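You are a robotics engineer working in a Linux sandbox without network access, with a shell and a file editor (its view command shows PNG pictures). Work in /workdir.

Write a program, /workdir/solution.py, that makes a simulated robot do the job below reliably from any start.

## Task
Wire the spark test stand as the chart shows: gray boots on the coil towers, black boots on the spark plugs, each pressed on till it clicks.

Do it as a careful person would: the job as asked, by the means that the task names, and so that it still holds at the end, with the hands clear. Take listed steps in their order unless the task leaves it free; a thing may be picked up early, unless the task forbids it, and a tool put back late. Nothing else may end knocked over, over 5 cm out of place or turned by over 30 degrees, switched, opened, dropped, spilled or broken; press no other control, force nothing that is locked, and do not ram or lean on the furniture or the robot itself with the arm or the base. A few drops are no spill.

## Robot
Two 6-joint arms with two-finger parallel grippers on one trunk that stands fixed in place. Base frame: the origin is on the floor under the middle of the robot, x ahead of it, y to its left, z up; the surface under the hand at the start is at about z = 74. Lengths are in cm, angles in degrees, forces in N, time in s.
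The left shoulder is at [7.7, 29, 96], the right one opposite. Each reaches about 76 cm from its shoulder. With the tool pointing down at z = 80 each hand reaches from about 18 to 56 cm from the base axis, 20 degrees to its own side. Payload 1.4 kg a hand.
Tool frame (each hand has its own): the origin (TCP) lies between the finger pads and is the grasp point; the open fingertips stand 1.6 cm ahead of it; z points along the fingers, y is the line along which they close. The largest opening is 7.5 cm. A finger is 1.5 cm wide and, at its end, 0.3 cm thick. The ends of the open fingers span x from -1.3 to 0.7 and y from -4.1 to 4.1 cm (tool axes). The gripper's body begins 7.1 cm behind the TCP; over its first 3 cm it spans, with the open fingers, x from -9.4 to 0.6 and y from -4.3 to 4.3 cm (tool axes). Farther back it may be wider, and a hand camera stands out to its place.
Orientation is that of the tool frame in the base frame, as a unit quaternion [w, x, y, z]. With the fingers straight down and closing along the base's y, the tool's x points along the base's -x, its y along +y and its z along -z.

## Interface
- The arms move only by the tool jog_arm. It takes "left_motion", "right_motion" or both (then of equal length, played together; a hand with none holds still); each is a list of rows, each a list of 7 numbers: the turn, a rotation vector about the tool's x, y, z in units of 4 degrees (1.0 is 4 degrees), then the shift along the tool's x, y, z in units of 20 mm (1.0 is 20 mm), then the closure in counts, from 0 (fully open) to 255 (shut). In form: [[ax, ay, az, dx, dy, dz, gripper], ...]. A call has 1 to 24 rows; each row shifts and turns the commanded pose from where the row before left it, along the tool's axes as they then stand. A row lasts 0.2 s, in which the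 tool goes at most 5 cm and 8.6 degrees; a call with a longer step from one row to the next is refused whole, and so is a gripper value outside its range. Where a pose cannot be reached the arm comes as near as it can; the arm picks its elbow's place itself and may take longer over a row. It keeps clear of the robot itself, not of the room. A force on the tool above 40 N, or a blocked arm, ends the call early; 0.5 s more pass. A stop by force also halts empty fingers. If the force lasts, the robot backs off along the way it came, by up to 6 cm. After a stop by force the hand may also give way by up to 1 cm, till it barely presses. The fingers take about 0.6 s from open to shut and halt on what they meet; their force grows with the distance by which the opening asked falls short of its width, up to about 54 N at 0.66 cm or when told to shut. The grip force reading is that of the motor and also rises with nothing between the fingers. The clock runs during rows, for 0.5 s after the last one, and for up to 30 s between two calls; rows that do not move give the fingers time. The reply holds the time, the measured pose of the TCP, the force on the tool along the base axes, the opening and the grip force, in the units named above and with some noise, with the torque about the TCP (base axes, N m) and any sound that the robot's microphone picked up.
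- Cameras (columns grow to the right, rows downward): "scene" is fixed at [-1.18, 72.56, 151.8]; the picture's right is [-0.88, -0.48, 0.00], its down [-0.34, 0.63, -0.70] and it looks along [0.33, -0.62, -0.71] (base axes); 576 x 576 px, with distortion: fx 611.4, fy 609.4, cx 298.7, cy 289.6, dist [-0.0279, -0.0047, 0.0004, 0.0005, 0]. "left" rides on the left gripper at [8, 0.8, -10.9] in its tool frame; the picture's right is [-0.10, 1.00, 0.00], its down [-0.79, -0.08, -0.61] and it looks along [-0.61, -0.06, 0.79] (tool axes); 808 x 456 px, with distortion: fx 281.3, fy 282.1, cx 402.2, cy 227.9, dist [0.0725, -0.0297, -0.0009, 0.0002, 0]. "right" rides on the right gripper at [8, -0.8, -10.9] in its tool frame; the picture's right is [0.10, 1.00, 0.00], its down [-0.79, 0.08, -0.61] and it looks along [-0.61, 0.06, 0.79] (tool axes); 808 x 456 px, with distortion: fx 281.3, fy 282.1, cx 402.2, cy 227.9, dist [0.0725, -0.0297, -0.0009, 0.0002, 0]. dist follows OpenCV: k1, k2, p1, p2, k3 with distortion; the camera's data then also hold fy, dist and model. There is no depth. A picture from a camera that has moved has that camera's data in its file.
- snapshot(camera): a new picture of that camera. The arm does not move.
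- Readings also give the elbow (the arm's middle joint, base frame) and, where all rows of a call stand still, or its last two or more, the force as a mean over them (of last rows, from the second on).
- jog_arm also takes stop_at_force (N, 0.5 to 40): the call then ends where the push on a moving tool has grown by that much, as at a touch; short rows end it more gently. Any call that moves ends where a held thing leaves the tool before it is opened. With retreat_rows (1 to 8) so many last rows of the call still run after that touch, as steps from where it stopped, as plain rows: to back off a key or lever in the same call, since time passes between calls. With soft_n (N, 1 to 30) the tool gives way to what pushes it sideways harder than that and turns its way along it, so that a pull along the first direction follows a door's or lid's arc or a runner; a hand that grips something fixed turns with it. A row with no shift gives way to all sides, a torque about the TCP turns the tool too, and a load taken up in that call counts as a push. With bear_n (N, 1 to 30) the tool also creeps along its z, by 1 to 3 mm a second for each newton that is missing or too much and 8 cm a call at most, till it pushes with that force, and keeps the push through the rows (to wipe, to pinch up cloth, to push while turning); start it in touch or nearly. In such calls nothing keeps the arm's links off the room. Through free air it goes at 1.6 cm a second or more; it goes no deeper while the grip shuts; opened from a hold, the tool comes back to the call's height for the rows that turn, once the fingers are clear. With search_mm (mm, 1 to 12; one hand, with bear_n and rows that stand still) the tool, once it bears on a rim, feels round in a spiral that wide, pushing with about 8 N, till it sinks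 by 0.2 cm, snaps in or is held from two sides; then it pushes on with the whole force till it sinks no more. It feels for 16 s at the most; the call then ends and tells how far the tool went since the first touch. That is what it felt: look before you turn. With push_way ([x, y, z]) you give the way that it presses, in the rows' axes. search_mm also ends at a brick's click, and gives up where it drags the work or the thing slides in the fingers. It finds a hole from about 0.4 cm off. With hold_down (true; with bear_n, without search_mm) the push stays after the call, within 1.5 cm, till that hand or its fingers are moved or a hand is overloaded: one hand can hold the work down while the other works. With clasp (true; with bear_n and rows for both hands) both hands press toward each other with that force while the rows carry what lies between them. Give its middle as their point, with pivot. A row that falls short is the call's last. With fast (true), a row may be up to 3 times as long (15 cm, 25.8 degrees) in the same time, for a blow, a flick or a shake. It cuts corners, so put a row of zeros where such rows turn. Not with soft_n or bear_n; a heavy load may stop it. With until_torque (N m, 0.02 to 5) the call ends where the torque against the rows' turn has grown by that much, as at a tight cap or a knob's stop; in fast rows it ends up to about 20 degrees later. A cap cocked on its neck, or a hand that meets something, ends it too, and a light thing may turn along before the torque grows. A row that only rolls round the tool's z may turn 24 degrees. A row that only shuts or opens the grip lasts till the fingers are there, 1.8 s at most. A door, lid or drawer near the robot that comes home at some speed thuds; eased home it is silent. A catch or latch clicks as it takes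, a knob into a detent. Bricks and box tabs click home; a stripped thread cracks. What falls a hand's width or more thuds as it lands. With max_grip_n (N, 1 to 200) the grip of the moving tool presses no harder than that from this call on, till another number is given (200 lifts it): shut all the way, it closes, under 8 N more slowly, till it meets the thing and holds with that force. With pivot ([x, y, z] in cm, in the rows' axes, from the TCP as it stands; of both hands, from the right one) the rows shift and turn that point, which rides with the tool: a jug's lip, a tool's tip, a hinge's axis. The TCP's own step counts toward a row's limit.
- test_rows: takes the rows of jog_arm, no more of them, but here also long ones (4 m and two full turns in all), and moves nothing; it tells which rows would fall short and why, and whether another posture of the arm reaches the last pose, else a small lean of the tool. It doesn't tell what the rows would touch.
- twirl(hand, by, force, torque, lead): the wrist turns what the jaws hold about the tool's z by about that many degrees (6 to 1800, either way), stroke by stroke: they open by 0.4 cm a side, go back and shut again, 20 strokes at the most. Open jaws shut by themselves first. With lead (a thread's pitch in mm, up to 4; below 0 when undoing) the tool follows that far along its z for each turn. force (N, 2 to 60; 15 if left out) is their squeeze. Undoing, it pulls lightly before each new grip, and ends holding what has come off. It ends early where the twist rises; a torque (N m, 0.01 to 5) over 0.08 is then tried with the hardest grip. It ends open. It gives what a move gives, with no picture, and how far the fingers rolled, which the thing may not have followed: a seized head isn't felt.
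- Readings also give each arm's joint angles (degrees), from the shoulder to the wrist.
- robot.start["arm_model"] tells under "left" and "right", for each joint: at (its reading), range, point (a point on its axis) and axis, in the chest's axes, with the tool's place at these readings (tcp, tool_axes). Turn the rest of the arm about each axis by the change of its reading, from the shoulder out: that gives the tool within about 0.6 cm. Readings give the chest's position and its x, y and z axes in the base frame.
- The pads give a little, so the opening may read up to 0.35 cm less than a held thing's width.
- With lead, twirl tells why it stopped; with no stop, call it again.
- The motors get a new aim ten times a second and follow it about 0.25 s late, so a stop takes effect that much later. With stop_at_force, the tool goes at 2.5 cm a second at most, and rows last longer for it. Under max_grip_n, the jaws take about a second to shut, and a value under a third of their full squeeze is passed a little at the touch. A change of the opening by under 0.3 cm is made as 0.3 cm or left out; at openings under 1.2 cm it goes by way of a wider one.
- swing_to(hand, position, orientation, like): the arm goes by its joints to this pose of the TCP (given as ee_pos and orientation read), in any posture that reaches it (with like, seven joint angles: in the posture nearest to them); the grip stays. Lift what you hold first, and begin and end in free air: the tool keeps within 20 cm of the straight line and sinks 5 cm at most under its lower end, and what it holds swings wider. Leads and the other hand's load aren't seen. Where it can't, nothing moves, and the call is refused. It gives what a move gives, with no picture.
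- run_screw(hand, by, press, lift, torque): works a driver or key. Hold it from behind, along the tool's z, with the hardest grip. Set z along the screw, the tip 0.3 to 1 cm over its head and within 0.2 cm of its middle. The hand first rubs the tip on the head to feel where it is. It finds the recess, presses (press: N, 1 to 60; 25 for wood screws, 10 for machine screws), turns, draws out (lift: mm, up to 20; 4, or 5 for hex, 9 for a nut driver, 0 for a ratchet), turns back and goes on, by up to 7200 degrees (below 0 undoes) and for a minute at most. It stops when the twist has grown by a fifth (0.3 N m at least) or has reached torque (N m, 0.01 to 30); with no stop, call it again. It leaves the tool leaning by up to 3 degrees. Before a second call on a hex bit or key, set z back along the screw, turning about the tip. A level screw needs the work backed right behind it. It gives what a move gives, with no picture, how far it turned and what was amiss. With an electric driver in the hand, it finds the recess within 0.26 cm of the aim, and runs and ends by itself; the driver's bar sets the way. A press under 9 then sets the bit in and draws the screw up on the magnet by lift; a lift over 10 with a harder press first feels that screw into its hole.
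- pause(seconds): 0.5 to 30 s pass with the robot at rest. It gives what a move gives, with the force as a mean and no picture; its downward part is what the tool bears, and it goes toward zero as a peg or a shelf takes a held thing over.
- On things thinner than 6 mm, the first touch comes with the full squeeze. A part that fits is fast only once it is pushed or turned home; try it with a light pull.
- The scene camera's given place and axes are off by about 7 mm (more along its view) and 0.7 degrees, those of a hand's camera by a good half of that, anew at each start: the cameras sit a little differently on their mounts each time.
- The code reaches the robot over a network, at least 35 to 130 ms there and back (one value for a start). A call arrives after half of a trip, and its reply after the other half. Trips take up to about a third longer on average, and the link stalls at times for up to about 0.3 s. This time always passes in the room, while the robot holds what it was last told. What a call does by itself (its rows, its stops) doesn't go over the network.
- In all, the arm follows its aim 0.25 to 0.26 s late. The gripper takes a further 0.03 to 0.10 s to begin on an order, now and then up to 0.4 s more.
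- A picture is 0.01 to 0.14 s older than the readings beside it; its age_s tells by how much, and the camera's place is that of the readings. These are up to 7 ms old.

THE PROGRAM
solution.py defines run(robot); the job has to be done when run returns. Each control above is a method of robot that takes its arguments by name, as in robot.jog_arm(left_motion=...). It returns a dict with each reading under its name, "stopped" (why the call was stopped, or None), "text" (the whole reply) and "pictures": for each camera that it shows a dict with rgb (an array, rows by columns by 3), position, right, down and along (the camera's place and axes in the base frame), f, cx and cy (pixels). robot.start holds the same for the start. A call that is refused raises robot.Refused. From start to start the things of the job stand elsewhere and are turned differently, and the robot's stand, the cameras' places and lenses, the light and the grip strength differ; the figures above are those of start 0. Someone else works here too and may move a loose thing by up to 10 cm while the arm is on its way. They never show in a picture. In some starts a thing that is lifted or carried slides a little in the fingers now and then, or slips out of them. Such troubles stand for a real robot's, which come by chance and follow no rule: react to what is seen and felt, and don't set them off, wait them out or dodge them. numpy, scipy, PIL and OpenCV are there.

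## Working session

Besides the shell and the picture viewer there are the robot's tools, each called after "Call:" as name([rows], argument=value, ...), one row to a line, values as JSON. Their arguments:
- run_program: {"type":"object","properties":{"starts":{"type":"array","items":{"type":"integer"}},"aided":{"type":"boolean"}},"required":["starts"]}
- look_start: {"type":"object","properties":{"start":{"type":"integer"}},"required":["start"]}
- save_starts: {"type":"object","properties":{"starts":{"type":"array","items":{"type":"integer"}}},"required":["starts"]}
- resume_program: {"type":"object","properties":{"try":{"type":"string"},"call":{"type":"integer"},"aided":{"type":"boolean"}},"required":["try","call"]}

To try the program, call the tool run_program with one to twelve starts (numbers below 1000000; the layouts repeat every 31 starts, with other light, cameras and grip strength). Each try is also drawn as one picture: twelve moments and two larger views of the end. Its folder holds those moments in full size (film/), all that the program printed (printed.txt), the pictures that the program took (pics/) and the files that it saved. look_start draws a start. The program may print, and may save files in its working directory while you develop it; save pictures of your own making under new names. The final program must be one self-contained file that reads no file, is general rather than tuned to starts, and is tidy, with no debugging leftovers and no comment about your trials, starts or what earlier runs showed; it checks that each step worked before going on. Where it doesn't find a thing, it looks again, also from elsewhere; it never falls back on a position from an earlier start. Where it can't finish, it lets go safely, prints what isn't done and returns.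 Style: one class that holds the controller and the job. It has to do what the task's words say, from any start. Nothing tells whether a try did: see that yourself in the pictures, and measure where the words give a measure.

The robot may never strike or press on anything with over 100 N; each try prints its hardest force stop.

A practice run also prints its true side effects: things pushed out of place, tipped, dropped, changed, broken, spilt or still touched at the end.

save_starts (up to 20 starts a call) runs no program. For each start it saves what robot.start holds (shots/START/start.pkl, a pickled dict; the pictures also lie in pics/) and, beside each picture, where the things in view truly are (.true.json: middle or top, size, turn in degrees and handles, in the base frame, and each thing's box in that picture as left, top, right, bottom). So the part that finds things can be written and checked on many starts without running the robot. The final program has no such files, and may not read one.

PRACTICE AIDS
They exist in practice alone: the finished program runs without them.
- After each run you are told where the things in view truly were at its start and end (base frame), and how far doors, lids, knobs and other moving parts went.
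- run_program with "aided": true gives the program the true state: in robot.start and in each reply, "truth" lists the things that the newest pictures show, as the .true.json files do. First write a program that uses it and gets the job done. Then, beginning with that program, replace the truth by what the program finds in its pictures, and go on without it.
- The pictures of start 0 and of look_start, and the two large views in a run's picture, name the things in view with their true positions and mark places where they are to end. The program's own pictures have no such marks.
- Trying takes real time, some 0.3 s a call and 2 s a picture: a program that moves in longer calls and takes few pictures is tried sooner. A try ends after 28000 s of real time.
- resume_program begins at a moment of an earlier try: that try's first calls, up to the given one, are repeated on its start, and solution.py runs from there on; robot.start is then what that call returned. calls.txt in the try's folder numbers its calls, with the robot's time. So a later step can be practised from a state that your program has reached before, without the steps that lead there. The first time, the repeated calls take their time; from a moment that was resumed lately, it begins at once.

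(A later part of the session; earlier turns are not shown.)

```bash
cd /workdir; cat src/e_stand.py src/f_boots.py
```

```text
# ------------------------------------------------------------------- stand
# Stand frame: origin on the table under the middle of the tower tips, x along the towers and plugs.

TOWERS, PLUGS = "ABCDEFGH", "12345678"
COLUMNS = 14.0 - 4.0 * np.arange(8)
TOWER_Z, PLUG_Z, PLUG_X = 3.76, 10.35, 5.9


def stand_model():
    model = SimpleNamespace(boxes=[], cones=[])
    add_box(model, (-0.3, 12.9), (-19.5, 19.5), (0, 0.6), 0.2)
    add_box(model, (2.42, 6.72), (-15.75, 15.75), (0.6, 5.6), 0.15)
    add_box(model, (10.45, 12.45), (-17, 17), (8.8, 11.78), 0.45)
    add_box(model, (10.45, 12.45), (-16, 16), (11.78, 11.79), 0.85, False)
    add_box(model, (10.64, 10.9), (-14.1, 14.1), (6.3, 8.8), 0.2)
    add_box(model, (10.63, 10.64), (-8, 8), (6.32, 8.38), 0.45)
    for side in (1, -1):
        add_box(model, (10.66, 12.2), sorted((14.07 * side, 15.95 * side)), (0.6, 8.8), 0.15)
        for x in (1.1, 11.3):
            add_turned(model, (x, 18.1 * side, 0), Z, [(0.6, 0.8), (1.2, 0.7)], 0.4, False)
    for y in COLUMNS:
        add_turned(model, (0, y, TOWER_Z), X, [(-0.01, 0.24), (0, 0.24)], 0.5)
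        add_turned(model, (0, y, TOWER_Z), X, [(0, 0.4), (0.3, 0.62)], 0.15, False)
        add_turned(model, (0, y, TOWER_Z), X, [(0.3, 0.62), (2.42, 0.62)], 0.15)
        add_turned(model, (0, y, PLUG_Z), X, [(PLUG_X, 0.3), (6.48, 0.3)], 0.7, False)
        add_turned(model, (0, y, PLUG_Z), X, [(6.48, 0.47), (8.15, 0.47), (8.15, 0.6), (9.6, 0.6)], 0.9)
        add_turned(model, (0, y, PLUG_Z), X, [(9.6, 0.8), (10.45, 0.8)], 0.6, False)
    return model


def correlation(view, level, blocked, pixels, shades):
    """For each row of pixels, how well the picture's shades there go with the expected ones."""
    used = ~flagged(blocked, pixels)
    seen, known = (used * (values - (used * values).sum(1, keepdims=True) / (used.sum(1, keepdims=True) + 1e-9))
                   for values in (sample(level, pixels), np.log(shades)))
    return (seen * known).sum(1) / np.sqrt((seen ** 2).sum(1) * (known ** 2).sum(1) + 1e-9), used.mean(1)


def find_stand(view, model, blocked):
    """The stand's pose on the table that matches the picture's shades best, and their correlation."""
    eye, level = view.pose[:3, 3], cv2.GaussianBlur(np.log(view.light + 15), (0, 0), 1.5)
    aims = np.array([(x, y, 0) for x in np.arange(-3, 15, 2.0) for y in np.linspace(-23, 23, 17)]
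                    + [(x, y, 11.6) for x in (11.3, 12.2) for y in np.linspace(-15, 15, 16)])

    def search(middle, spans, counts):
        local_eye = about(2, -middle[2]) @ (eye - [middle[0], middle[1], TABLE])
        rays = unit(aims - local_eye)
        reach, shades = cast(model, local_eye, rays)
        points = local_eye + rays * np.minimum(reach, -local_eye[2] / rays[:, 2])[:, None]
        trials = middle + np.array(list(itertools.product(*(np.linspace(-s, s, n) for s, n in zip(spans, counts)))))
        placed = points @ about(2, -trials[:, 2]) + np.c_[trials[:, :2], np.full(len(trials), TABLE)][:, None]
        score, share = correlation(view, level, blocked, project(view, placed), shades)
        score *= np.minimum(share / 0.6, 1)
        return score.max(), tuple(trials[score.argmax()])

    _, best = max(search(np.array([39.0, y, 0.0]), (15, 12, 0.3), (25, 21, 7)) for y in (-25, 0, 25))
    match, best = search(np.array(best), (2.5, 2.5, 0.1), (11, 11, 9))
    return frame(about(2, best[2]), [best[0], best[1], TABLE]), match


def home_in(view, model, blocked, covariance):
    """Bring a view that may be far off near to the stand by its shades; returns their correlation."""
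    eye, random = view.pose[:3, 3], np.random.default_rng(0)
    aims = random.uniform([-3, -23, 0], [15, 23, 0], (700, 3))
    aims[:250] = random.uniform([6, -18, 10], [13, 18, 11.6], (250, 3))
    aims = aims[~flagged(blocked, project(view, aims))]
    if len(aims) < 60:
        return 0.0
    rays = unit(aims - eye)
    reach, shades = cast(model, eye, rays)
    reach = np.minimum(reach, -eye[2] / np.minimum(rays[:, 2], -1e-3))
    near = reach < np.linalg.norm(aims - eye, axis=1) + 22
    local, shades = apply(inverse(view.pose), eye + rays * reach[:, None])[near], shades[near]
    level = cv2.GaussianBlur(np.log(view.light + 15), (0, 0), 2)
    stiffness, mean, spread = np.linalg.inv(covariance), np.zeros(6), covariance
    for count in (900, 400, 300, 300):
        steps = random.multivariate_normal(mean, spread, count)
        steps[0] = mean
        moved = (local - steps[:, None, 3:]) @ Rotation.from_rotvec(steps[:, :3]).as_matrix()
        score, share = correlation(view, level, blocked, to_pixels(view, moved), shades)
        merit = score * np.minimum(share / 0.7, 1) - 0.003 * ((steps @ stiffness) * steps).sum(1)
        best = np.argsort(-merit)[:24]
        mean, spread = steps[best[:8]].mean(axis=0), 1.3 * np.cov(steps[best].T) + 0.005 * covariance
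    view.pose = view.pose @ nudge(steps[best[0]])
    return float(score[best[0]])


# ------------------------------------------------------------------- boots
# A boot's frame has its origin where the cable enters it, and x toward its mouth.

CABLE = 0.315
PADS = np.array([-0.2, 0, 0.7])  # where the fingers hold a boot, in the tool's frame
PROFILE = {"gray": np.array([(0, 0.41), (1.62, 1.01), (4.2, 1.01)]),
           "black": np.array([(0, 0.41), (1.98, 0.855), (5.17, 0.855)])}
END_PROBES = np.array([  # along the boot, toward the eye, aside; weight: red is due if it is positive, else none is
    (-0.2, 0.35, 0, 3), (-0.7, 0.35, 0, 2), (-1.3, 0.3, 0, 1.5), (-1.9, 0.3, 0, 0.6),
    (0.25, 0.5, 0, -3), (0.7, 0.65, 0, -2), (1.4, 0.9, 0, -1), (2.5, 0.9, 0, -0.7), (3.5, 0.9, 0, -0.5),
    *((s, toward, side * aside, weight) for side in (1, -1) for s, toward, aside, weight in (
        (-0.25, 0.25, 0.2, 1.5), (-1.2, 0.25, 0.2, 1), (0.3, 0.35, 0.35, -2), (0.9, 0.5, 0.55, -1.5),
        (1.6, 0.5, 0.75, -0.8), (-0.3, 0, 0.6, -0.5), (-1.3, 0, 0.6, -0.4)))])


def boot_at(kind, junction, axis, spread):
    """A boot and its uncertainty; spread is of its pitch, yaw (degrees) and place along, aside and up."""
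    scale = np.r_[1e-3, np.radians(spread[:2]), spread[2:]]
    return SimpleNamespace(kind=kind, pose=frame(np.column_stack([axis, *across(axis)]), junction),
                           covariance=np.diag(scale ** 2))


def loosened(boot, degrees, cm):
    extra = np.diag(np.r_[0, np.radians([degrees] * 2), [cm] * 3] ** 2)
    return SimpleNamespace(kind=boot.kind, pose=boot.pose, covariance=boot.covariance + extra)


def on_table(view, boot, doubt):
    """A boot moved along the line of sight till it lies on the table."""
    eye, middle = view.pose[:3, 3], along(boot, 2.5)
    shift = (middle - eye) * (PROFILE[boot.kind][-1, 1] + 0.03 - middle[2]) / (middle - eye)[2]
    return boot_at(boot.kind, boot.pose[:3, 3] + shift, boot.pose[:3, 0], (3, 3, doubt, doubt, 0.09))


def carried(pose, boot):
    """The same boot in another frame."""
    return SimpleNamespace(kind=boot.kind, pose=pose @ boot.pose, covariance=boot.covariance)


def length_of(kind):
    return PROFILE[kind][-1, 0]


def along(boot, distance):
    return boot.pose[:3, 3] + np.multiply.outer(distance, boot.pose[:3, 0])


def boot_hull(boot):
    ring = np.array([(0, np.cos(a), np.sin(a)) for a in np.arange(10) * np.pi / 5])
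    return apply(boot.pose, np.vstack([s * X + r * ring for s, r in PROFILE[boot.kind]]))


def probe_pixels(view, junctions, axes, probes):
    offset = view.pose[:3, 3] - junctions
    toward = unit(offset - axes * (offset * axes).sum(1, keepdims=True))
    return project(view, junctions[:, None] + probes[:, :3] @ np.stack([axes, toward, np.cross(axes, toward)], 1))


def end_score(view, junctions, axes):
    """How well, up to 1, a red cable ends at each junction, coming along its axis."""
    pixels = probe_pixels(view, junctions, axes, END_PROBES)
    weights = END_PROBES[:, 3]
    miss = np.abs(np.clip(2 * sample(view.redness, pixels) - 0.3, 0, 1) - (weights > 0))
    return 1 - np.where(flagged(view.hidden, pixels), 0.5 * (END_PROBES[:, 0] < 1), miss) @ np.abs(weights) / 10


def shade_of(view, boot):
    """The boot's lightness as a share of that of the table about it."""
    body = probe_pixels(view, boot.pose[None, :3, 3], boot.pose[None, :3, 0],
                        np.array([(s, 0.6, y) for s in np.arange(0.7, 3.6, 0.4) for y in (-0.3, 0.3)]))[0]
    around = project(view, along(boot, 2.0) * [1, 1, 0] + np.array(list(itertools.product(*[range(-6, 7, 2)] * 2, [0]))))
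    body, around = (sample(view.light, p[~flagged(view.hidden | view.red, p)]) for p in (body, around))
    return np.median(body) / np.percentile(around, 75) if len(body) > 4 and len(around) > 4 else np.nan


def boot_edges(view, boot):
    """Outline points and tangents of the boot and its cable, a point inside for each, and which are the cable's."""
    stations, radii = np.vstack([(-1.7, CABLE), (0, CABLE), PROFILE[boot.kind]]).T
    first, last = np.array([0, 2, 3]), np.array([1, 3, 4])
    points, tangents = turned_edges(view.pose[:3, 3], along(boot, stations[first]), np.tile(boot.pose[:3, 0], (3, 1)),
                                    stations[last] - stations[first], radii[first], radii[last], along=5, around=16)
    eye = apply(inverse(boot.pose), view.pose[:3, 3])
    taper = (radii[3] - radii[2]) / stations[3]
    near_arc, far_arc = np.array([0, 1, 2, 13, 14, 15]), np.arange(5, 11)
    shown = np.zeros(points.shape[:2], bool)
    shown[:, :10] = True
    shown[1] &= abs(radii[2] + taper * eye[0]) < 0.9 * np.hypot(eye[1], eye[2])
    shown[0, 26 + near_arc] = True
    shown[2, 26 + (near_arc if eye[0] < stations[-1] else far_arc)] = True
    cone = np.nonzero(shown)[0]
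    return points[shown], tangents[shown], along(boot, (stations[first] + stations[last])[cone] / 2), cone == 0


def fit_boot(view, boot):
    """The boot refined on one picture; its merit, about 1 at best, tells how well it shows there."""
    random, prior = np.random.default_rng(0), np.diag(np.r_[np.ones(6), 0.12, 0.12, 0.6, 0.7] ** -2)
    prior[:6, :6] = np.linalg.inv(boot.covariance)  # the other unknowns: the cable's bend, and how blur swells outlines
    mean, spread = np.zeros(6), boot.covariance
    for count in (2500, 600, 400):
        steps = np.vstack([mean, random.multivariate_normal(mean, spread, count)])
        axes = Rotation.from_rotvec(steps[:, :3]).apply(X) @ boot.pose[:3, :3].T
        merit = end_score(view, apply(boot.pose, steps[:, 3:]), axes) - 0.012 * ((steps @ prior[:6, :6]) * steps).sum(1)
        best = steps[np.argsort(-merit)[:20]]
        mean, spread = best[0], 0.5 * np.cov(best.T) + 0.02 * boot.covariance
    found = SimpleNamespace(kind=boot.kind, pose=boot.pose @ nudge(mean))
    beside_red = view.hidden | grown(view.red, 2)
    wide = int(np.clip(0.6 * view.focal[0] / np.linalg.norm(found.pose[:3, 3] - view.pose[:3, 3]), 5, 12))
    for reach in (wide, 4):
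        points, tangents, inside, cable = boot_edges(view, found)
        pixels, normals = normals_in(view, points, tangents)
        inward = np.sign(((project(view, inside) - pixels) * normals).sum(1))
        red = edge_peaks(view.tint, pixels, normals, inward, reach, view.hidden, 0.08)
        body = edge_peaks(view.light, pixels, normals, -inward * (boot.kind == "black"), reach, beside_red, 0.012)
        places, strength = (np.where(cable[:, None], a, b) for a, b in zip(red, body))
        jacobian = motion_jacobian(view, found.pose, points, normals)
        bendable = apply(inverse(found.pose), points)[:, :1] < -0.05
        jacobian = np.c_[jacobian, jacobian[:, 1:3] * bendable, inward * cable, inward * ~cable]
        pull, start = np.r_[step_of(inverse(found.pose) @ boot.pose), np.zeros(4)], np.zeros(10)
        if reach > 4:
            start, information, _ = settle(jacobian, places, strength * cable[:, None], (3, 3, 2), prior, pull, start)
            steps = random.multivariate_normal(start, 1.5 * np.linalg.inv(prior + information), 500)
            miss = places - (steps @ jacobian.T)[:, :, None]
            support = (np.sqrt(strength) / (1 + (miss / 1.2) ** 2)).max(axis=2).sum(axis=1)
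            start = steps[(support - 0.3 * (((steps - pull) @ prior) * (steps - pull)).sum(1)).argmax()]
        step, information, weight = settle(jacobian, places, strength, (1.5, 1.2, 1, 0.8, 0.8), prior, pull, start)
        found.pose = found.pose @ nudge(step)
    found.covariance = np.linalg.inv(prior + information)[:6, :6]
    found.end = float(end_score(view, found.pose[None, :3, 3], found.pose[None, :3, 0])[0])
    share = (weight > 0.5)[~cable].sum() / max((~cable & ~flagged(beside_red, pixels)).sum(), 12)
    found.merit = 1.6 * found.end + 0.6 * min(share, 0.9) - 1.1
    return found


def rim_pixels(view, boot, station, radius, squash=1.0):
    """Pixels of the near side of a circle about the boot's axis; the middle one faces the eye."""
    axis, angles = boot.pose[:3, 0], np.linspace(-0.8, 0.8, 9)[:, None]
    aside = unit(np.cross(axis, view.pose[:3, 3] - along(boot, station)))
    return project(view, along(boot, station) + radius * (np.cos(angles) * np.cross(aside, axis) + squash * np.sin(angles) * aside))


def end_pixels(view, boot):
    """Where the cable's end and the mouth's rim show in the picture."""
    return np.array([rim_pixels(view, boot, 0, CABLE)[4], rim_pixels(view, boot, *PROFILE[boot.kind][-1])[4]])


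def find_cable_end(view, near):
    """The pixel where a cable that comes down the picture enters its boot, or None."""
    corner = np.rint(near).astype(int) - 45
    _, labels = cv2.connectedComponents(view.red[corner[1]:corner[1] + 80, corner[0]:corner[0] + 90].astype(np.uint8))
    rows, columns = np.mgrid[:80, :90]
    ends = [(columns[labels == k][-6:].mean(), rows[labels == k].max()) for k in range(1, labels.max() + 1)
            if (labels == k).sum() > 100 and rows[labels == k].max() < 79]
    ends = [end for end in ends if abs(end[0] - 45) < 10]
    if not ends:
        return None
    end, steps = corner + min(ends, key=lambda end: abs(end[1] - 45)), np.arange(-10, 10.1, 0.5)
    grid = end + np.stack(np.meshgrid(steps, steps), axis=-1)
    tint = sample(view.tint, grid)
    column = np.average(steps, weights=np.maximum(tint[8:15].mean(axis=0) - 0.3 * tint.max(), 0))
    fall = -np.diff(tint[12:, np.abs(steps - column) < 1.6].mean(axis=1))
    return end + [column, np.average(steps[13:] - 0.25, weights=np.maximum(fall - 0.3 * fall.max(), 0))]


def mouth_evidence(view, boot, squash, shifts):
    """For each shift down the picture, how clearly (0 to 1) the boot's smooth body ends at its mouth there."""
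    rim, way = rim_pixels(view, boot, *PROFILE[boot.kind][-1], squash), unit(np.diff(end_pixels(view, boot), axis=0))
    spots = rim[:, None, None] + (shifts[:, None] + np.array([-8, -6, -4, -2, -1, 1, 2]))[..., None] * way
    level = np.log(sample(view.light, spots) + 20)
    edge = np.abs(level[..., 5:].sum(-1) - level[..., 3:5].sum(-1)) / 2
    return np.tanh(np.maximum(edge - 1.5 * np.abs(np.diff(level[..., :4])).max(-1), 0) / 0.15).mean(axis=0)


def fit_held(view, boot, gap):
    """A boot in the fingers, corrected for how it has slipped; None if it is gone. All is in the tool's frame."""
    expected = end_pixels(view, boot)
    end = find_cable_end(view, expected[0])
    if end is None:
        return None
    slip = np.linalg.norm(end - expected[0])
    spread = np.array([0.025, 0.012, 0.08, 0.04, 0.02]) + slip * np.array([0.012, 0, 0.02, 0, 0.01])

    def moved(step):
        return carried(frame(origin=PADS) @ nudge(np.r_[0, step]) @ frame(origin=-PADS), boot)

    step, mouth, doubt = np.zeros(5), expected[1], 100.0
    for stage in range(4):
        now = end_pixels(view, moved(step))
        jacobian = np.stack([(end_pixels(view, moved(step + 1e-4 * e)) - now).ravel() / 1e-4 for e in np.eye(5)], axis=1)
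        if stage == 2:
            shifts = np.arange(-2 * slip - 4, 2 * slip + 4, 0.25)
            evidence = mouth_evidence(view, moved(step), min((gap + 0.1) / (2 * PROFILE[boot.kind][-1, 1]), 1), shifts)
            best = (evidence - 0.15 * (shifts / (slip + 3)) ** 2).argmax()
            if evidence[best] > 0.3:
                mouth, doubt = now[1] + shifts[best] * unit(now[1] - now[0]), 0.6
        weighted = jacobian.T * np.array([0.5, 0.5, 100, doubt]) ** -2
        step = np.linalg.solve(weighted @ jacobian + np.diag(spread ** -2), weighted @ (np.r_[end, mouth] - now.ravel() + jacobian @ step))
    found = moved(step)
    found.slip = slip
    return found


def shade_fits(view, boot):
    shade = shade_of(view, boot)
    return shade < 0.55 if boot.kind == "black" else shade > 0.5


def loose_boots(view, within=48.0):
    """All boots that lie on the table and show in the view."""
    spots = at_height(view, np.argwhere(view.red & ~view.hidden)[:, ::-1], 1.0)
    spots = spots[np.linalg.norm(spots - view.pose[:3, 3], axis=1) < within]
    spots = np.unique(np.rint(spots * 4), axis=0) / 4
    if not len(spots):
        return []
    headings = about(2, np.radians(np.arange(0, 360, 12)))[:, :, 0]
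    scores = np.array([end_score(view, spots, np.tile(axis, (len(spots), 1))) for axis in headings])
    score, heading = scores.max(axis=0), headings[scores.argmax(axis=0)]
    boots = []
    while score.max() > 0.55:
        k = score.argmax()
        score[np.linalg.norm(spots - spots[k], axis=1) < 1.0] = 0
        boots += [fit_boot(view, boot_at(kind, spots[k] - (1.0 - PROFILE[kind][-1, 1]) * Z, heading[k],
                                         (5, 10, 0.4, 0.4, 0.2))) for kind in PROFILE]
    return distinct([boot for boot in boots if boot.merit > 0.6 and shade_fits(view, boot)])


def distinct(boots):
    """The boots, best first, without second sightings of the same one."""
    kept = []
    for boot in sorted(boots, key=lambda boot: -boot.merit):
        if all(np.linalg.norm(along(boot, 0.7) - along(other, 0.7)) > 1.2 for other in kept):
            kept.append(boot)
    return kept
```

```bash
cd /workdir; cat src/g_calib.py src/h_space.py
```

```text
# ------------------------------------------------------------- calibration
# The unknowns: each arm's six joint errors, then the stand's place and yaw in the base frame.

ERROR_SPREAD = np.r_[np.tile(np.radians([1.8, 0.6, 0.7, 2.5, 2.0, 2.2]), 2), 30, 30, 0.1, 0.2]
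ERROR_MEAN = np.r_[np.zeros(12), 39, 0, TABLE, 0]
UNMODELLED = np.diag(np.repeat([np.radians(0.3), 0.17], 3) ** 2)


def stand_pose(errors):
    return frame(about(2, errors[15]), errors[12:15])


def joint_errors(errors, hand):
    return errors[:6] if hand == "left" else errors[6:12]


def camera_pose(errors, hand, joints, mount):
    """A hand camera's pose in the stand's frame, and how it moves in its own axes with the unknowns."""
    tool, spins, points = chain(hand, joints + joint_errors(errors, hand))
    pose, jacobian = tool @ mount, np.zeros((16, 6))
    joint_errors(jacobian, hand)[:] = np.hstack([spins, np.cross(spins, pose[:3, 3] - points)])
    jacobian[12:15, 3:] = -np.eye(3)
    jacobian[15] = -np.r_[Z, np.cross(Z, pose[:3, 3] - errors[12:15])]
    return inverse(stand_pose(errors)) @ pose, np.kron(np.eye(2), pose[:3, :3].T) @ jacobian.T


def calibrate(errors, sightings):
    """The unknowns that explain the cameras' sightings of the stand, outliers aside, and their covariance."""
    prior = np.diag(ERROR_SPREAD ** -2.0)
    for tolerance in (300, 100, 30, 15, 15):
        information, pull = prior.copy(), prior @ (ERROR_MEAN - errors)
        for seen in sightings:
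            pose, jacobian = camera_pose(errors, seen.hand, seen.joints, seen.mount)
            miss = step_of(inverse(pose) @ seen.pose)
            weighted = jacobian.T @ seen.weight / (1 + miss @ seen.weight @ miss / tolerance)
            information, pull = information + weighted @ jacobian, pull + weighted @ miss
        errors = errors + np.linalg.solve(information, pull)
    return errors, np.linalg.inv(information)


def register(view, model, blocked, expected, covariance):
    """Place a view on the stand, searching more widely if need be. Returns the edges' information or None."""
    reach = np.linalg.norm(expected[:3, 3] - [5, np.clip(expected[1, 3], -15, 15), 5])
    doubt = view.focal[0] * np.sqrt(np.trace(covariance[:2, :2]) + np.trace(covariance[3:5, 3:5]) / reach ** 2)
    results = []
    for spread in [covariance] * int(doubt < 9) + [covariance + 25 * UNMODELLED]:
        view.pose, starts = expected, [expected]
        if spread is not covariance:
            if home_in(view, model, blocked, spread) < 0.5:
                break
            starts = [frame(origin=shift * Y) @ view.pose for shift in (0, 4, -4)]
        for view.pose in starts:
            share, count, information = track(view, model, blocked, 10, expected, spread)
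            if share > 0.55 and count >= 30:
                results.append((share, view.pose, information))
        if results and max(result[0] for result in results) > 0.7:
            break
    view.share, view.pose, information = max(results, key=lambda result: result[0], default=(0, expected, None))
    return information


# --------------------------------------------------------------- clearance
# Obstacles are balls (x, y, z, radius) in the stand's frame.

HEIGHTS = np.array([-1.4, 0.0, 1.4, 3.3, 4.5, 5.2, 6.0, 10.2, 10.3])  # above the TCP
FRONTS = np.array([0.75, 2.0, 3.15, 4.85, 6.3, 8.1, 9.7, 9.8, 7.6])  # how far the hand reaches ahead there
THICKNESS = np.array([0.25, 0.5, 0.75, 1.55, 2.1, 2.4, 2.45, 2.45, 1.5])
CAMERA_BOX = np.array([8.85, 0.8, -12.0]) + np.array(list(itertools.product((-1.25, 1.25), repeat=3))) @ np.array(
    [[-0.79, -0.08, -0.61], [-0.1, 1.0, 0.0], [-0.61, -0.06, 0.79]])
PLATFORM = np.array([[-20.0, -42.0, 81.0], [16.0, 42.0, 86.0]])


def row_of_balls(start, end, radius):
    count = int(np.linalg.norm(np.subtract(end, start)) / 0.8) + 2
    return np.c_[np.linspace(start, end, count), np.full(count, radius)]


def stand_balls():
    rows = [((x, -15.4, z), (x, 15.4, z), 0.35) for x, z in ((2.77, 5.25), (2.77, 2.5), (6.37, 5.25))]
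    rows += [((x, -16.5, z), (x, 16.5, z), 0.5) for x in (10.95, 11.95) for z in (9.3, 11.3)]
    rows += [((0.0, -19.2, 0.3), (0.0, 19.2, 0.3), 0.3)]
    for side in (1, -1):
        rows += [((0, side * y, 0.3), (12.6, side * y, 0.3), 0.3) for y in (17.5, 19.2)]
        rows += [((2.77, side * 15.4, z), (6.37, side * 15.4, z), 0.35) for z in (2.5, 5.25)]
        rows += [((11.45, side * 15, 1), (11.45, side * 15, 8.8), 1.15)]
        rows += [((x, side * 18.1, 0.4), (x, side * 18.1, 0.5), 0.75) for x in (1.1, 11.3)]
    for y in COLUMNS:
        rows += [((0.55, y, TOWER_Z), (2, y, TOWER_Z), 0.62), ((6.2, y, PLUG_Z), (6.3, y, PLUG_Z), 0.3),
                 ((6.9, y, PLUG_Z), (8, y, PLUG_Z), 0.47), ((8.7, y, PLUG_Z), (10, y, PLUG_Z), 0.7)]
    return np.vstack([row_of_balls(*row) for row in rows])


def boot_balls(boot, cable=3.0):
    """Balls that fill a boot and a piece of its cable."""
    stations = np.r_[np.arange(-cable, 0, 0.7), np.linspace(0.3, length_of(boot.kind) - 0.7, 6)]
    return np.c_[along(boot, stations), np.interp(stations, *PROFILE[boot.kind].T, left=CABLE)]


def cable_balls(view, boot):
    """Balls for the cables that the view shows on the table around a boot."""
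    spots = at_height(view, np.argwhere(view.red & ~view.hidden)[:, ::-1], CABLE)
    spots = np.unique(np.rint(3 * spots[np.linalg.norm(spots - along(boot, 2.5), axis=1) < 4]), axis=0) / 3
    return np.c_[spots[:, :2], np.tile([0.5, 0.12], (len(spots), 1))]


def ball_clearance(poses, gap, balls):
    """For each tool pose, about how far the hand stays from the nearest ball."""
    middle = poses[:, :3, 3].mean(axis=0)
    balls = balls[np.linalg.norm(balls[:, :3] - middle, axis=1) < 19 + np.abs(poses[:, :3, 3] - middle).max()]
    if not len(balls):
        return np.full(len(poses), 9.0)
    local = ((balls[None, :, :3] - poses[:, None, :3, 3]) @ poses[:, :3, :3]).astype(np.float32)
    back, aside, height = local[..., 0], np.abs(local[..., 1]), -local[..., 2]
    outer = np.maximum(gap / 2 + np.interp(height, HEIGHTS, THICKNESS), 4.3 * (height > 6.7) * (height < 10.3))
    hand = np.maximum.reduce([0.72 * (-back - np.interp(height, HEIGHTS, FRONTS)), back - FINGER_BACK, aside - outer,
                              HEIGHTS[0] - height, np.minimum(gap / 2 - aside, 6.7 - height)])
    camera = np.maximum.reduce([np.abs(back - 5.3) - 5.3, aside - 2.2, np.abs(height - 12) - 2])
    return (np.minimum(hand, camera) - balls[:, 3]).min(axis=1)


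def hand_corners(poses, hand, gap):
    """The hand's outermost corners at each tool pose, the camera's first."""
    corners = np.vstack([CAMERA_BOX * [1, HANDS[hand], 1], finger_corners(gap, 1).reshape(-1, 3),
                         finger_corners(gap, -1).reshape(-1, 3),
                         list(itertools.product((-9.8, 0.7), (-4.3, 4.3), (-7.1, -10.1))), [(4, 0, -10), (2, 0, -14), (-1, 0, -19)]])
    return corners @ np.swapaxes(poses[:, :3, :3], 1, 2) + poses[:, None, :3, 3]


def platform_clearance(corners):
    """For each set of corners in the base frame, its distance from the robot's own platform."""
    return np.maximum(PLATFORM[0] - corners, corners - PLATFORM[1]).max(axis=2).min(axis=1)


def shortfall(values, wanted):
    return np.maximum(1 - values / wanted, 0) ** 2


# ------------------------------------------------------------------- grips

OPENING = {"gray": 3.2, "black": 2.9}
STATION = {"gray": 2.7, "black": 3.3}  # where the pads best hold a boot
SEATED = {"gray": 1.75, "black": 2.2}  # how deep a post goes into a boot that has clicked
LEANS = np.radians([0, 7, -7, 14, -14, 22, -22, 32, -32])
ROLLS = frame(about(0, LEANS))


def grip_choices(kind):
    """Tool poses in a boot's frame, and how much each is disliked."""
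    pitch, shift, depth = np.array(list(itertools.product(
        (-10, -4, 1, 5, 9, 13, 17, 22, 27, 32, 38, 45), (-0.6, -0.3, 0, 0.3 if kind == "gray" else -0.9), (0.7, 1.0)))).T
    axes = attitude(pitch=pitch)
    pads = np.stack([np.full_like(depth, -0.2), 0 * depth, depth], axis=1)
    origins = (STATION[kind] + shift)[:, None] * X - (axes @ pads[:, :, None])[..., 0]
    return frame(axes, origins), 0.1 * ((pitch - 17) / 20) ** 2 + 0.4 * shift ** 2 + 1.2 * (depth - 0.7) ** 2


def kind_of(post):
    return "gray" if post in TOWERS else "black"


def tip_of(post):
    if post in TOWERS:
        return np.array([0, COLUMNS[TOWERS.index(post)], TOWER_Z])
    return np.array([PLUG_X, COLUMNS[PLUGS.index(post)], PLUG_Z])


def boot_on(post, depth, spread=(3, 2, 0.3, 0.1, 0.15)):
    return boot_at(kind_of(post), tip_of(post) + (depth - length_of(kind_of(post))) * X, X, spread)


def levelled(boot):
    """A boot's pose, rolled so that its y is level."""
    return frame(np.column_stack([boot.pose[:3, 0], *across(boot.pose[:3, 0])]), boot.pose[:3, 3])


def lifted(poses, lean_axes, height):
    return frame(poses[..., :3, :3], poses[..., :3, 3] + height * lean_axes[..., :3, 2])


def gripped(boot):
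    """A boot in the tool's frame, as the fingers centre it between them."""
    return boot_at(boot.kind, boot.pose[:3, 3] * [1, 0, 1], unit(boot.pose[:3, 0] * [1, 0, 1]), np.ones(5))
```

```bash
cd /workdir; sed -n 1,260p src/j_job.py
```

```text
# --------------------------------------------------------------------- job

WIRING = {"A": "3", "B": "2", "C": "1", "D": "6", "E": "4", "F": "7", "G": "8", "H": "5"}

# Each lead with the posts that its boots go to in turn. The towers are filled from the middle out. The hand can't
# get to a tower under a black boot, so some black boots wait on another plug, unclicked. Where the stand is too near
# to take a black boot from before the towers, the gray one first hangs on an outer tower.
MOVES = "D:D3 E:E4 F:F5 G:G6 H:H G:8 F:7 D:6 H:5 C:C3 B:B2 A:A C:1 A:3"
NEAR_MOVES = "D:B5D3 E:G4E F:G5F G:G6 H:H G:8 F:7 D:6 C:B5C B:B2 A:A C:1 A:3 H:5"
HUNG = {"gray": 1.7, "black": 1.9}
PARKED = np.radians([-58, 5, 92, 80, 90, 0])
ABOVE_ALL = 14.5
TRIM_LIMIT = np.radians([0.8, 0.8, 0.8, 2, 2, 2])


class SparkStandWirer:
    """Wires the stand lead by lead. All poses are in the stand's frame; a step that fails raises RuntimeError."""

    def __init__(self, robot):
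        self.robot, self.reply = robot, robot.start
        self.model, self.fixed = stand_model(), stand_balls()
        self.errors, self.covariance, self.sightings = ERROR_MEAN.copy(), np.diag(ERROR_SPREAD ** 2), []
        self.aim = {hand: self.reading(hand) for hand in HANDS}
        self.nominal = {hand: inverse(self.aim[hand]) @ view_of(robot.start["pictures"][hand]).pose for hand in HANDS}
        self.mount = dict(self.nominal)
        self.offset = {hand: np.zeros(6) for hand in HANDS}  # true joint angles less read ones, as last seen
        self.trim = {hand: np.zeros(6) for hand in HANDS}  # commanded joint angles less those reached
        self.counts = dict.fromkeys(HANDS, 0)
        self.hand = "left"
        self.held = None  # the boot in the fingers, in the tool's frame
        self.places, self.depths = {}, {}  # the post that each (lead, kind) is on; how deep on each post
        self.loose, self.cables, self.spurned = [], np.zeros((0, 4)), []
        self.clicked = False

    # ---- arm control

    def reading(self, hand):
        axes = Rotation.from_quat(np.roll(self.reply[hand + "_orientation"], -1)).as_matrix()
        return frame(axes, self.reply[hand + "_ee_pos"])

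    def gap(self):
        return self.reply[self.hand + "_finger_gap"]

    def joints(self):
        return joints_for(self.hand, self.reading(self.hand))[0]

    def joints_at(self, pose):
        return joints_for(self.hand, stand_pose(self.errors) @ pose, self.offset[self.hand])[0]

    def pose_at(self, joints):
        return inverse(stand_pose(self.errors)) @ chain(self.hand, joints + self.offset[self.hand])[0]

    def tool(self):
        return self.pose_at(self.joints())

    def jog(self, rows, **options):
        """Play rows of turns and shifts; returns whether they ran through."""
        hand = self.hand
        for first in range(0, len(rows), 24):
            motion = [[*map(float, row), self.counts[hand]] for row in rows[first:first + 24]]
            self.reply = self.robot.jog_arm(**{hand + "_motion": motion}, **options)
            self.clicked |= "snap" in self.reply["text"]
            if self.reply["stopped"] or "out of reach" in self.reply["text"]:
                self.aim[hand], self.trim[hand] = self.reading(hand), np.zeros(6)
                return False
        return True

    def drive(self, stops, stride=1.5, still=1):
        """Command the arm through these joint angles."""
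        hand, rows = self.hand, []
        for joints in joint_path(hand, [joints_for(hand, self.aim[hand])[0], *stops], stride):
            pose = chain(hand, np.clip(joints, *LIMITS.T))[0]
            rows.append(step_of(inverse(self.aim[hand]) @ pose) / np.repeat([np.radians(4), 2], 3))
            self.aim[hand] = pose
        return self.jog(rows + [np.zeros(6)] * still)

    def reach(self, goal, tolerance=0.15, tries=3):
        """Bring the tool to a pose nearby, making up for the joints' sag and friction."""
        target, trim = self.joints_at(goal), self.trim
        for _ in range(tries):
            if not self.drive([target + trim[self.hand]]):
                return False
            miss = step_of(inverse(goal) @ self.tool())
            if np.linalg.norm(miss[3:]) < tolerance and np.linalg.norm(miss[:3]) < 0.03:
                break
            trim[self.hand] = np.clip(trim[self.hand] + 0.8 * (target - self.joints()), -TRIM_LIMIT, TRIM_LIMIT)
        return np.linalg.norm(miss[3:]) < 0.6

    def travel(self, goal, floor=ABOVE_ALL):
        """Go to a pose by the lowest clear way that keeps the tool above a floor."""
        hand = self.hand
        self.offset[hand] = joint_errors(self.errors, hand).copy()
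        ends, balls, routes = (self.tool(), goal), self.obstacles(), []
        for rise in (0, 3, 6, 10, 15):
            tops = [frame(origin=(max(floor - end[2, 3], 0) + rise) * Z) @ end for end in ends]
            stops = [np.clip(self.joints_at(top), LIMITS[:, 0] + 0.05, LIMITS[:, 1] - 0.05) for top in tops]
            poses = np.array([self.pose_at(joints) for joints in joint_path(hand, stops, 2.5)])
            low = np.maximum(floor - 1 - poses[:, 2, 3], 0)
            routes.append(((self.strain(hand, poses, self.gap(), balls, 1.5) + low).max() + 0.03 * rise, stops))
        stops = min(routes, key=lambda route: route[0])[1]
        if not self.drive([joints + self.trim[hand] for joints in (*stops, self.joints_at(goal))],
                          3.0 if self.held else 4.5):
            raise RuntimeError("the arm was stopped on its way")

    def use(self, hand):
        """Work with this hand; the other one is parked first."""
        if hand != self.hand:
            self.park()
            self.hand = hand

    def park(self):
        self.travel(self.pose_at(PARKED))

    def open_to(self, gap):
        counts = round(255 * (1 - gap / 7.5))
        if counts != self.counts[self.hand]:
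            self.counts[self.hand] = counts
            self.jog([np.zeros(6)])

    # ---- seeing

    def picture(self):
        return view_of(self.robot.snapshot(camera=self.hand)["pictures"][self.hand])

    def look(self, view=None, gap=None):
        """A picture from the hand, placed on the stand; this also refines what is known of the arm's errors."""
        hand, view, mount = self.hand, view or self.picture(), self.mount[self.hand]
        joints = joints_for(hand, view.pose @ inverse(self.nominal[hand]))[0]
        view.pose = mount
        view.hidden = grown(hand_mask(view, gap or self.gap()), 1)
        in_hand = covered(view, [boot_hull(self.held)] if self.held else [])
        view.pose = expected = self.pose_at(joints) @ mount
        boots = covered(view, [boot_hull(boot) for boot in self.mounted()])
        jacobian = camera_pose(self.errors, hand, joints, mount)[1]
        information = register(view, self.model, grown(view.hidden | view.red | in_hand | boots, 3), expected,
                               jacobian @ self.covariance @ jacobian.T + UNMODELLED)
        if information is not None:
            self.sightings = [seen for seen in self.sightings[-70:]
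                              if seen.hand != hand or np.abs(seen.joints - joints).max() > 0.08]
            self.sightings.append(SimpleNamespace(
                hand=hand, joints=joints, mount=mount, pose=view.pose,
                weight=information @ np.linalg.inv(4 * np.eye(6) + UNMODELLED @ information)))
            self.errors, self.covariance = calibrate(self.errors, self.sightings)
            self.offset[hand] = joints_for(hand, stand_pose(self.errors) @ view.pose @ inverse(mount))[0] - joints
        view.placed = information is not None
        return view

    def find_the_stand(self):
        """Find the stand roughly, from the hand that sees it best."""
        for attempt in range(4):
            found = []
            for self.hand in HANDS:
                if attempt:
                    self.drive([np.radians([30 - 12 * attempt, 12, 85, 95 - 12 * attempt, 90, 20 * attempt - 30])], 4.5)
                view = self.picture() if attempt else view_of(self.robot.start["pictures"][self.hand])
                pose, view.pose = view.pose, self.nominal[self.hand]
                blocked, view.pose = grown(hand_mask(view, self.gap()), 6) | view.red, pose
                found.append((*find_stand(view, self.model, blocked), self.hand))
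            found.sort(key=lambda result: -result[1])
            stand, match, _ = found[0]
            if match > 0.65:
                self.errors[12:] = *stand[:3, 3], turn_of(stand[:3, :3])[2]
                self.covariance[12:, 12:] = np.diag([1, 1, 0.01, 0.003])
                return [hand for *_, hand in found]
        raise RuntimeError("the stand wasn't found")

    def calibrate_hands(self):
        """Find each camera on its hand and each hand on the stand."""
        hands = self.find_the_stand()
        for self.hand in hands:
            first, gap = self.picture(), self.gap()
            self.travel(self.viewpoint([2, 21 * HANDS[self.hand], 0], -20 * HANDS[self.hand], 30), 22)
            self.open_to(OPENING["gray"])
            shots = [(first, gap), (self.picture(), self.gap())]
            self.mount[self.hand] = find_mount([(copy(view), gap) for view, gap in shots], self.nominal[self.hand])[0]
            for view, gap in shots:
                self.look(view, gap)
            self.park()

    def viewpoint(self, target, heading, distance):
        """A tool pose from which the hand's camera has a target well in view, looking about along a heading."""
        swing, pitch, lean, extra = np.array(list(itertools.product(
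            range(-60, 61, 15), range(-10, 41, 10), (0, 15, -15), (-4, 0, 4)))).T
        axes = attitude(heading + swing, pitch, lean)
        eye = self.mount[self.hand][:3, 3] + (distance + extra)[:, None] * unit([-0.33, 0, 1])
        poses = frame(axes, target - (axes @ eye[:, :, None])[..., 0])
        dislike = (swing / 60) ** 2 + ((pitch - 5) / 50) ** 2 + (lean / 40) ** 2 + (extra / 10) ** 2
        return poses[(self.strain(self.hand, poses, 3.5, self.obstacles(), 2.5) * 3 + dislike).argmin()]

    def survey(self, spots):
        """Look at each (place, heading) and note the loose boots and cables that show."""
        boots = []
        for place, heading, distance in spots:
            self.travel(self.viewpoint(place, heading, distance))
            view = self.look()
            view.hidden |= grown(covered(view, [boot_hull(boot) for boot in self.mounted()]), 4)
            boots += loose_boots(view, distance + 14)
        self.loose = distinct(boots)

    def mounted(self, but=None):
        return [boot_on(post, depth) for post, depth in self.depths.items() if post != but]

    # ---- planning

    def obstacles(self, but=None):
        """Balls for the stand and the boots on it, less one post and its boot."""
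        balls = self.fixed
        if but:
            balls = balls[(np.linalg.norm(balls[:, 1:3] - tip_of(but)[1:], axis=1) > 0.01)]
        return np.vstack([balls] + [boot_balls(boot) for boot in self.mounted(but)])

    def strain(self, hand, poses, gap, balls, margin=0.6):
        """How near each tool pose comes to the arm's limits or to a collision: 0 is well clear, 2 or more touches."""
        shape, poses = poses.shape[:-2], poses.reshape(-1, 4, 4)
        based = stand_pose(self.errors) @ poses
        joints, room = joints_for(hand, based, joint_errors(self.errors, hand))
        misread = inverse(based[room.argmax()]) @ chain(hand, joints[room.argmax()])[0]
        corners = hand_corners(based, hand, gap)
        platform = np.minimum(platform_clearance(corners), platform_clearance(hand_corners(based @ misread, hand, gap)))
        return 2 * (shortfall(room, 0.14) + shortfall(platform - 0.1, margin) + shortfall(
            ball_clearance(poses, gap, balls), margin) + shortfall(corners[..., 2].min(1) - TABLE, margin / 2)).reshape(shape)

    def post_strain(self, hand, post, grips):
        """For each lean and grip: the strain of putting a boot on a post, or taking it off."""
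        kind, balls = kind_of(post), self.obstacles(post)
        width = 2 * PROFILE[kind][-1, 1] - 0.1
        on, off = (boot_on(post, d).pose @ ROLLS[:, None] @ grips for d in (SEATED[kind] + 0.2, -1.0))
        return np.maximum.reduce([self.strain(hand, on, OPENING[kind], balls), self.strain(hand, on, width, balls),
                                  self.strain(hand, off, width, balls)]) + 0.8 * LEANS[:, None] ** 2

    def table_strain(self, hand, boot, grips):
        """For each lean and grip: the strain of taking a loose boot."""
        rolled, gap = levelled(boot) @ ROLLS[:, None], OPENING[boot.kind]
        poses, balls = rolled @ grips, self.obstacles()
        others = [boot_balls(other) for other in self.loose
                  if np.linalg.norm(along(other, 1.5) - along(boot, 1.5)) > 1.3]
        clutter = ball_clearance(poses.reshape(-1, 4, 4), gap, np.vstack([self.cables] + others))
        return (self.strain(hand, poses, gap, balls) + self.strain(hand, lifted(poses, rolled, 4), gap, balls[:0]) / 2
                + np.minimum(0.3 * shortfall(clutter, 0.4), 1.5).reshape(poses.shape[:2]) + 1.5 * LEANS[:, None] ** 2)

    def plan(self, boot, source, post, hands=HANDS):
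        """The hand, lean and grip that suit both taking a boot and putting it on a post."""
        (grips, dislike), plans = grip_choices(boot.kind), []
        for hand in hands:
            taking = self.post_strain(hand, source, grips) if source else self.table_strain(hand, boot, grips)
            cost = taking + self.post_strain(hand, post, grips).min(axis=0) + dislike + 0.15 * (hand != self.hand)
            lean, grip = np.unravel_index(cost.argmin(), cost.shape)
            plans.append(SimpleNamespace(cost=cost.min(), hand=hand, roll=ROLLS[lean], grip=grips[grip]))
        return min(plans, key=lambda plan: plan.cost)

    # ---- finding boots

    def find_gray(self, post):
        """The loose gray boot on a post's side that is best taken next."""
        side = np.sign(tip_of(post)[1])
        self.use("left" if side > 0 else "right")
        self.survey([([x, 25 * side, 0], -90 * side, 28) for x in (-2, 17)])
        boots = [boot for boot in self.loose if boot.kind == "gray" and boot.merit > 0.75]
```

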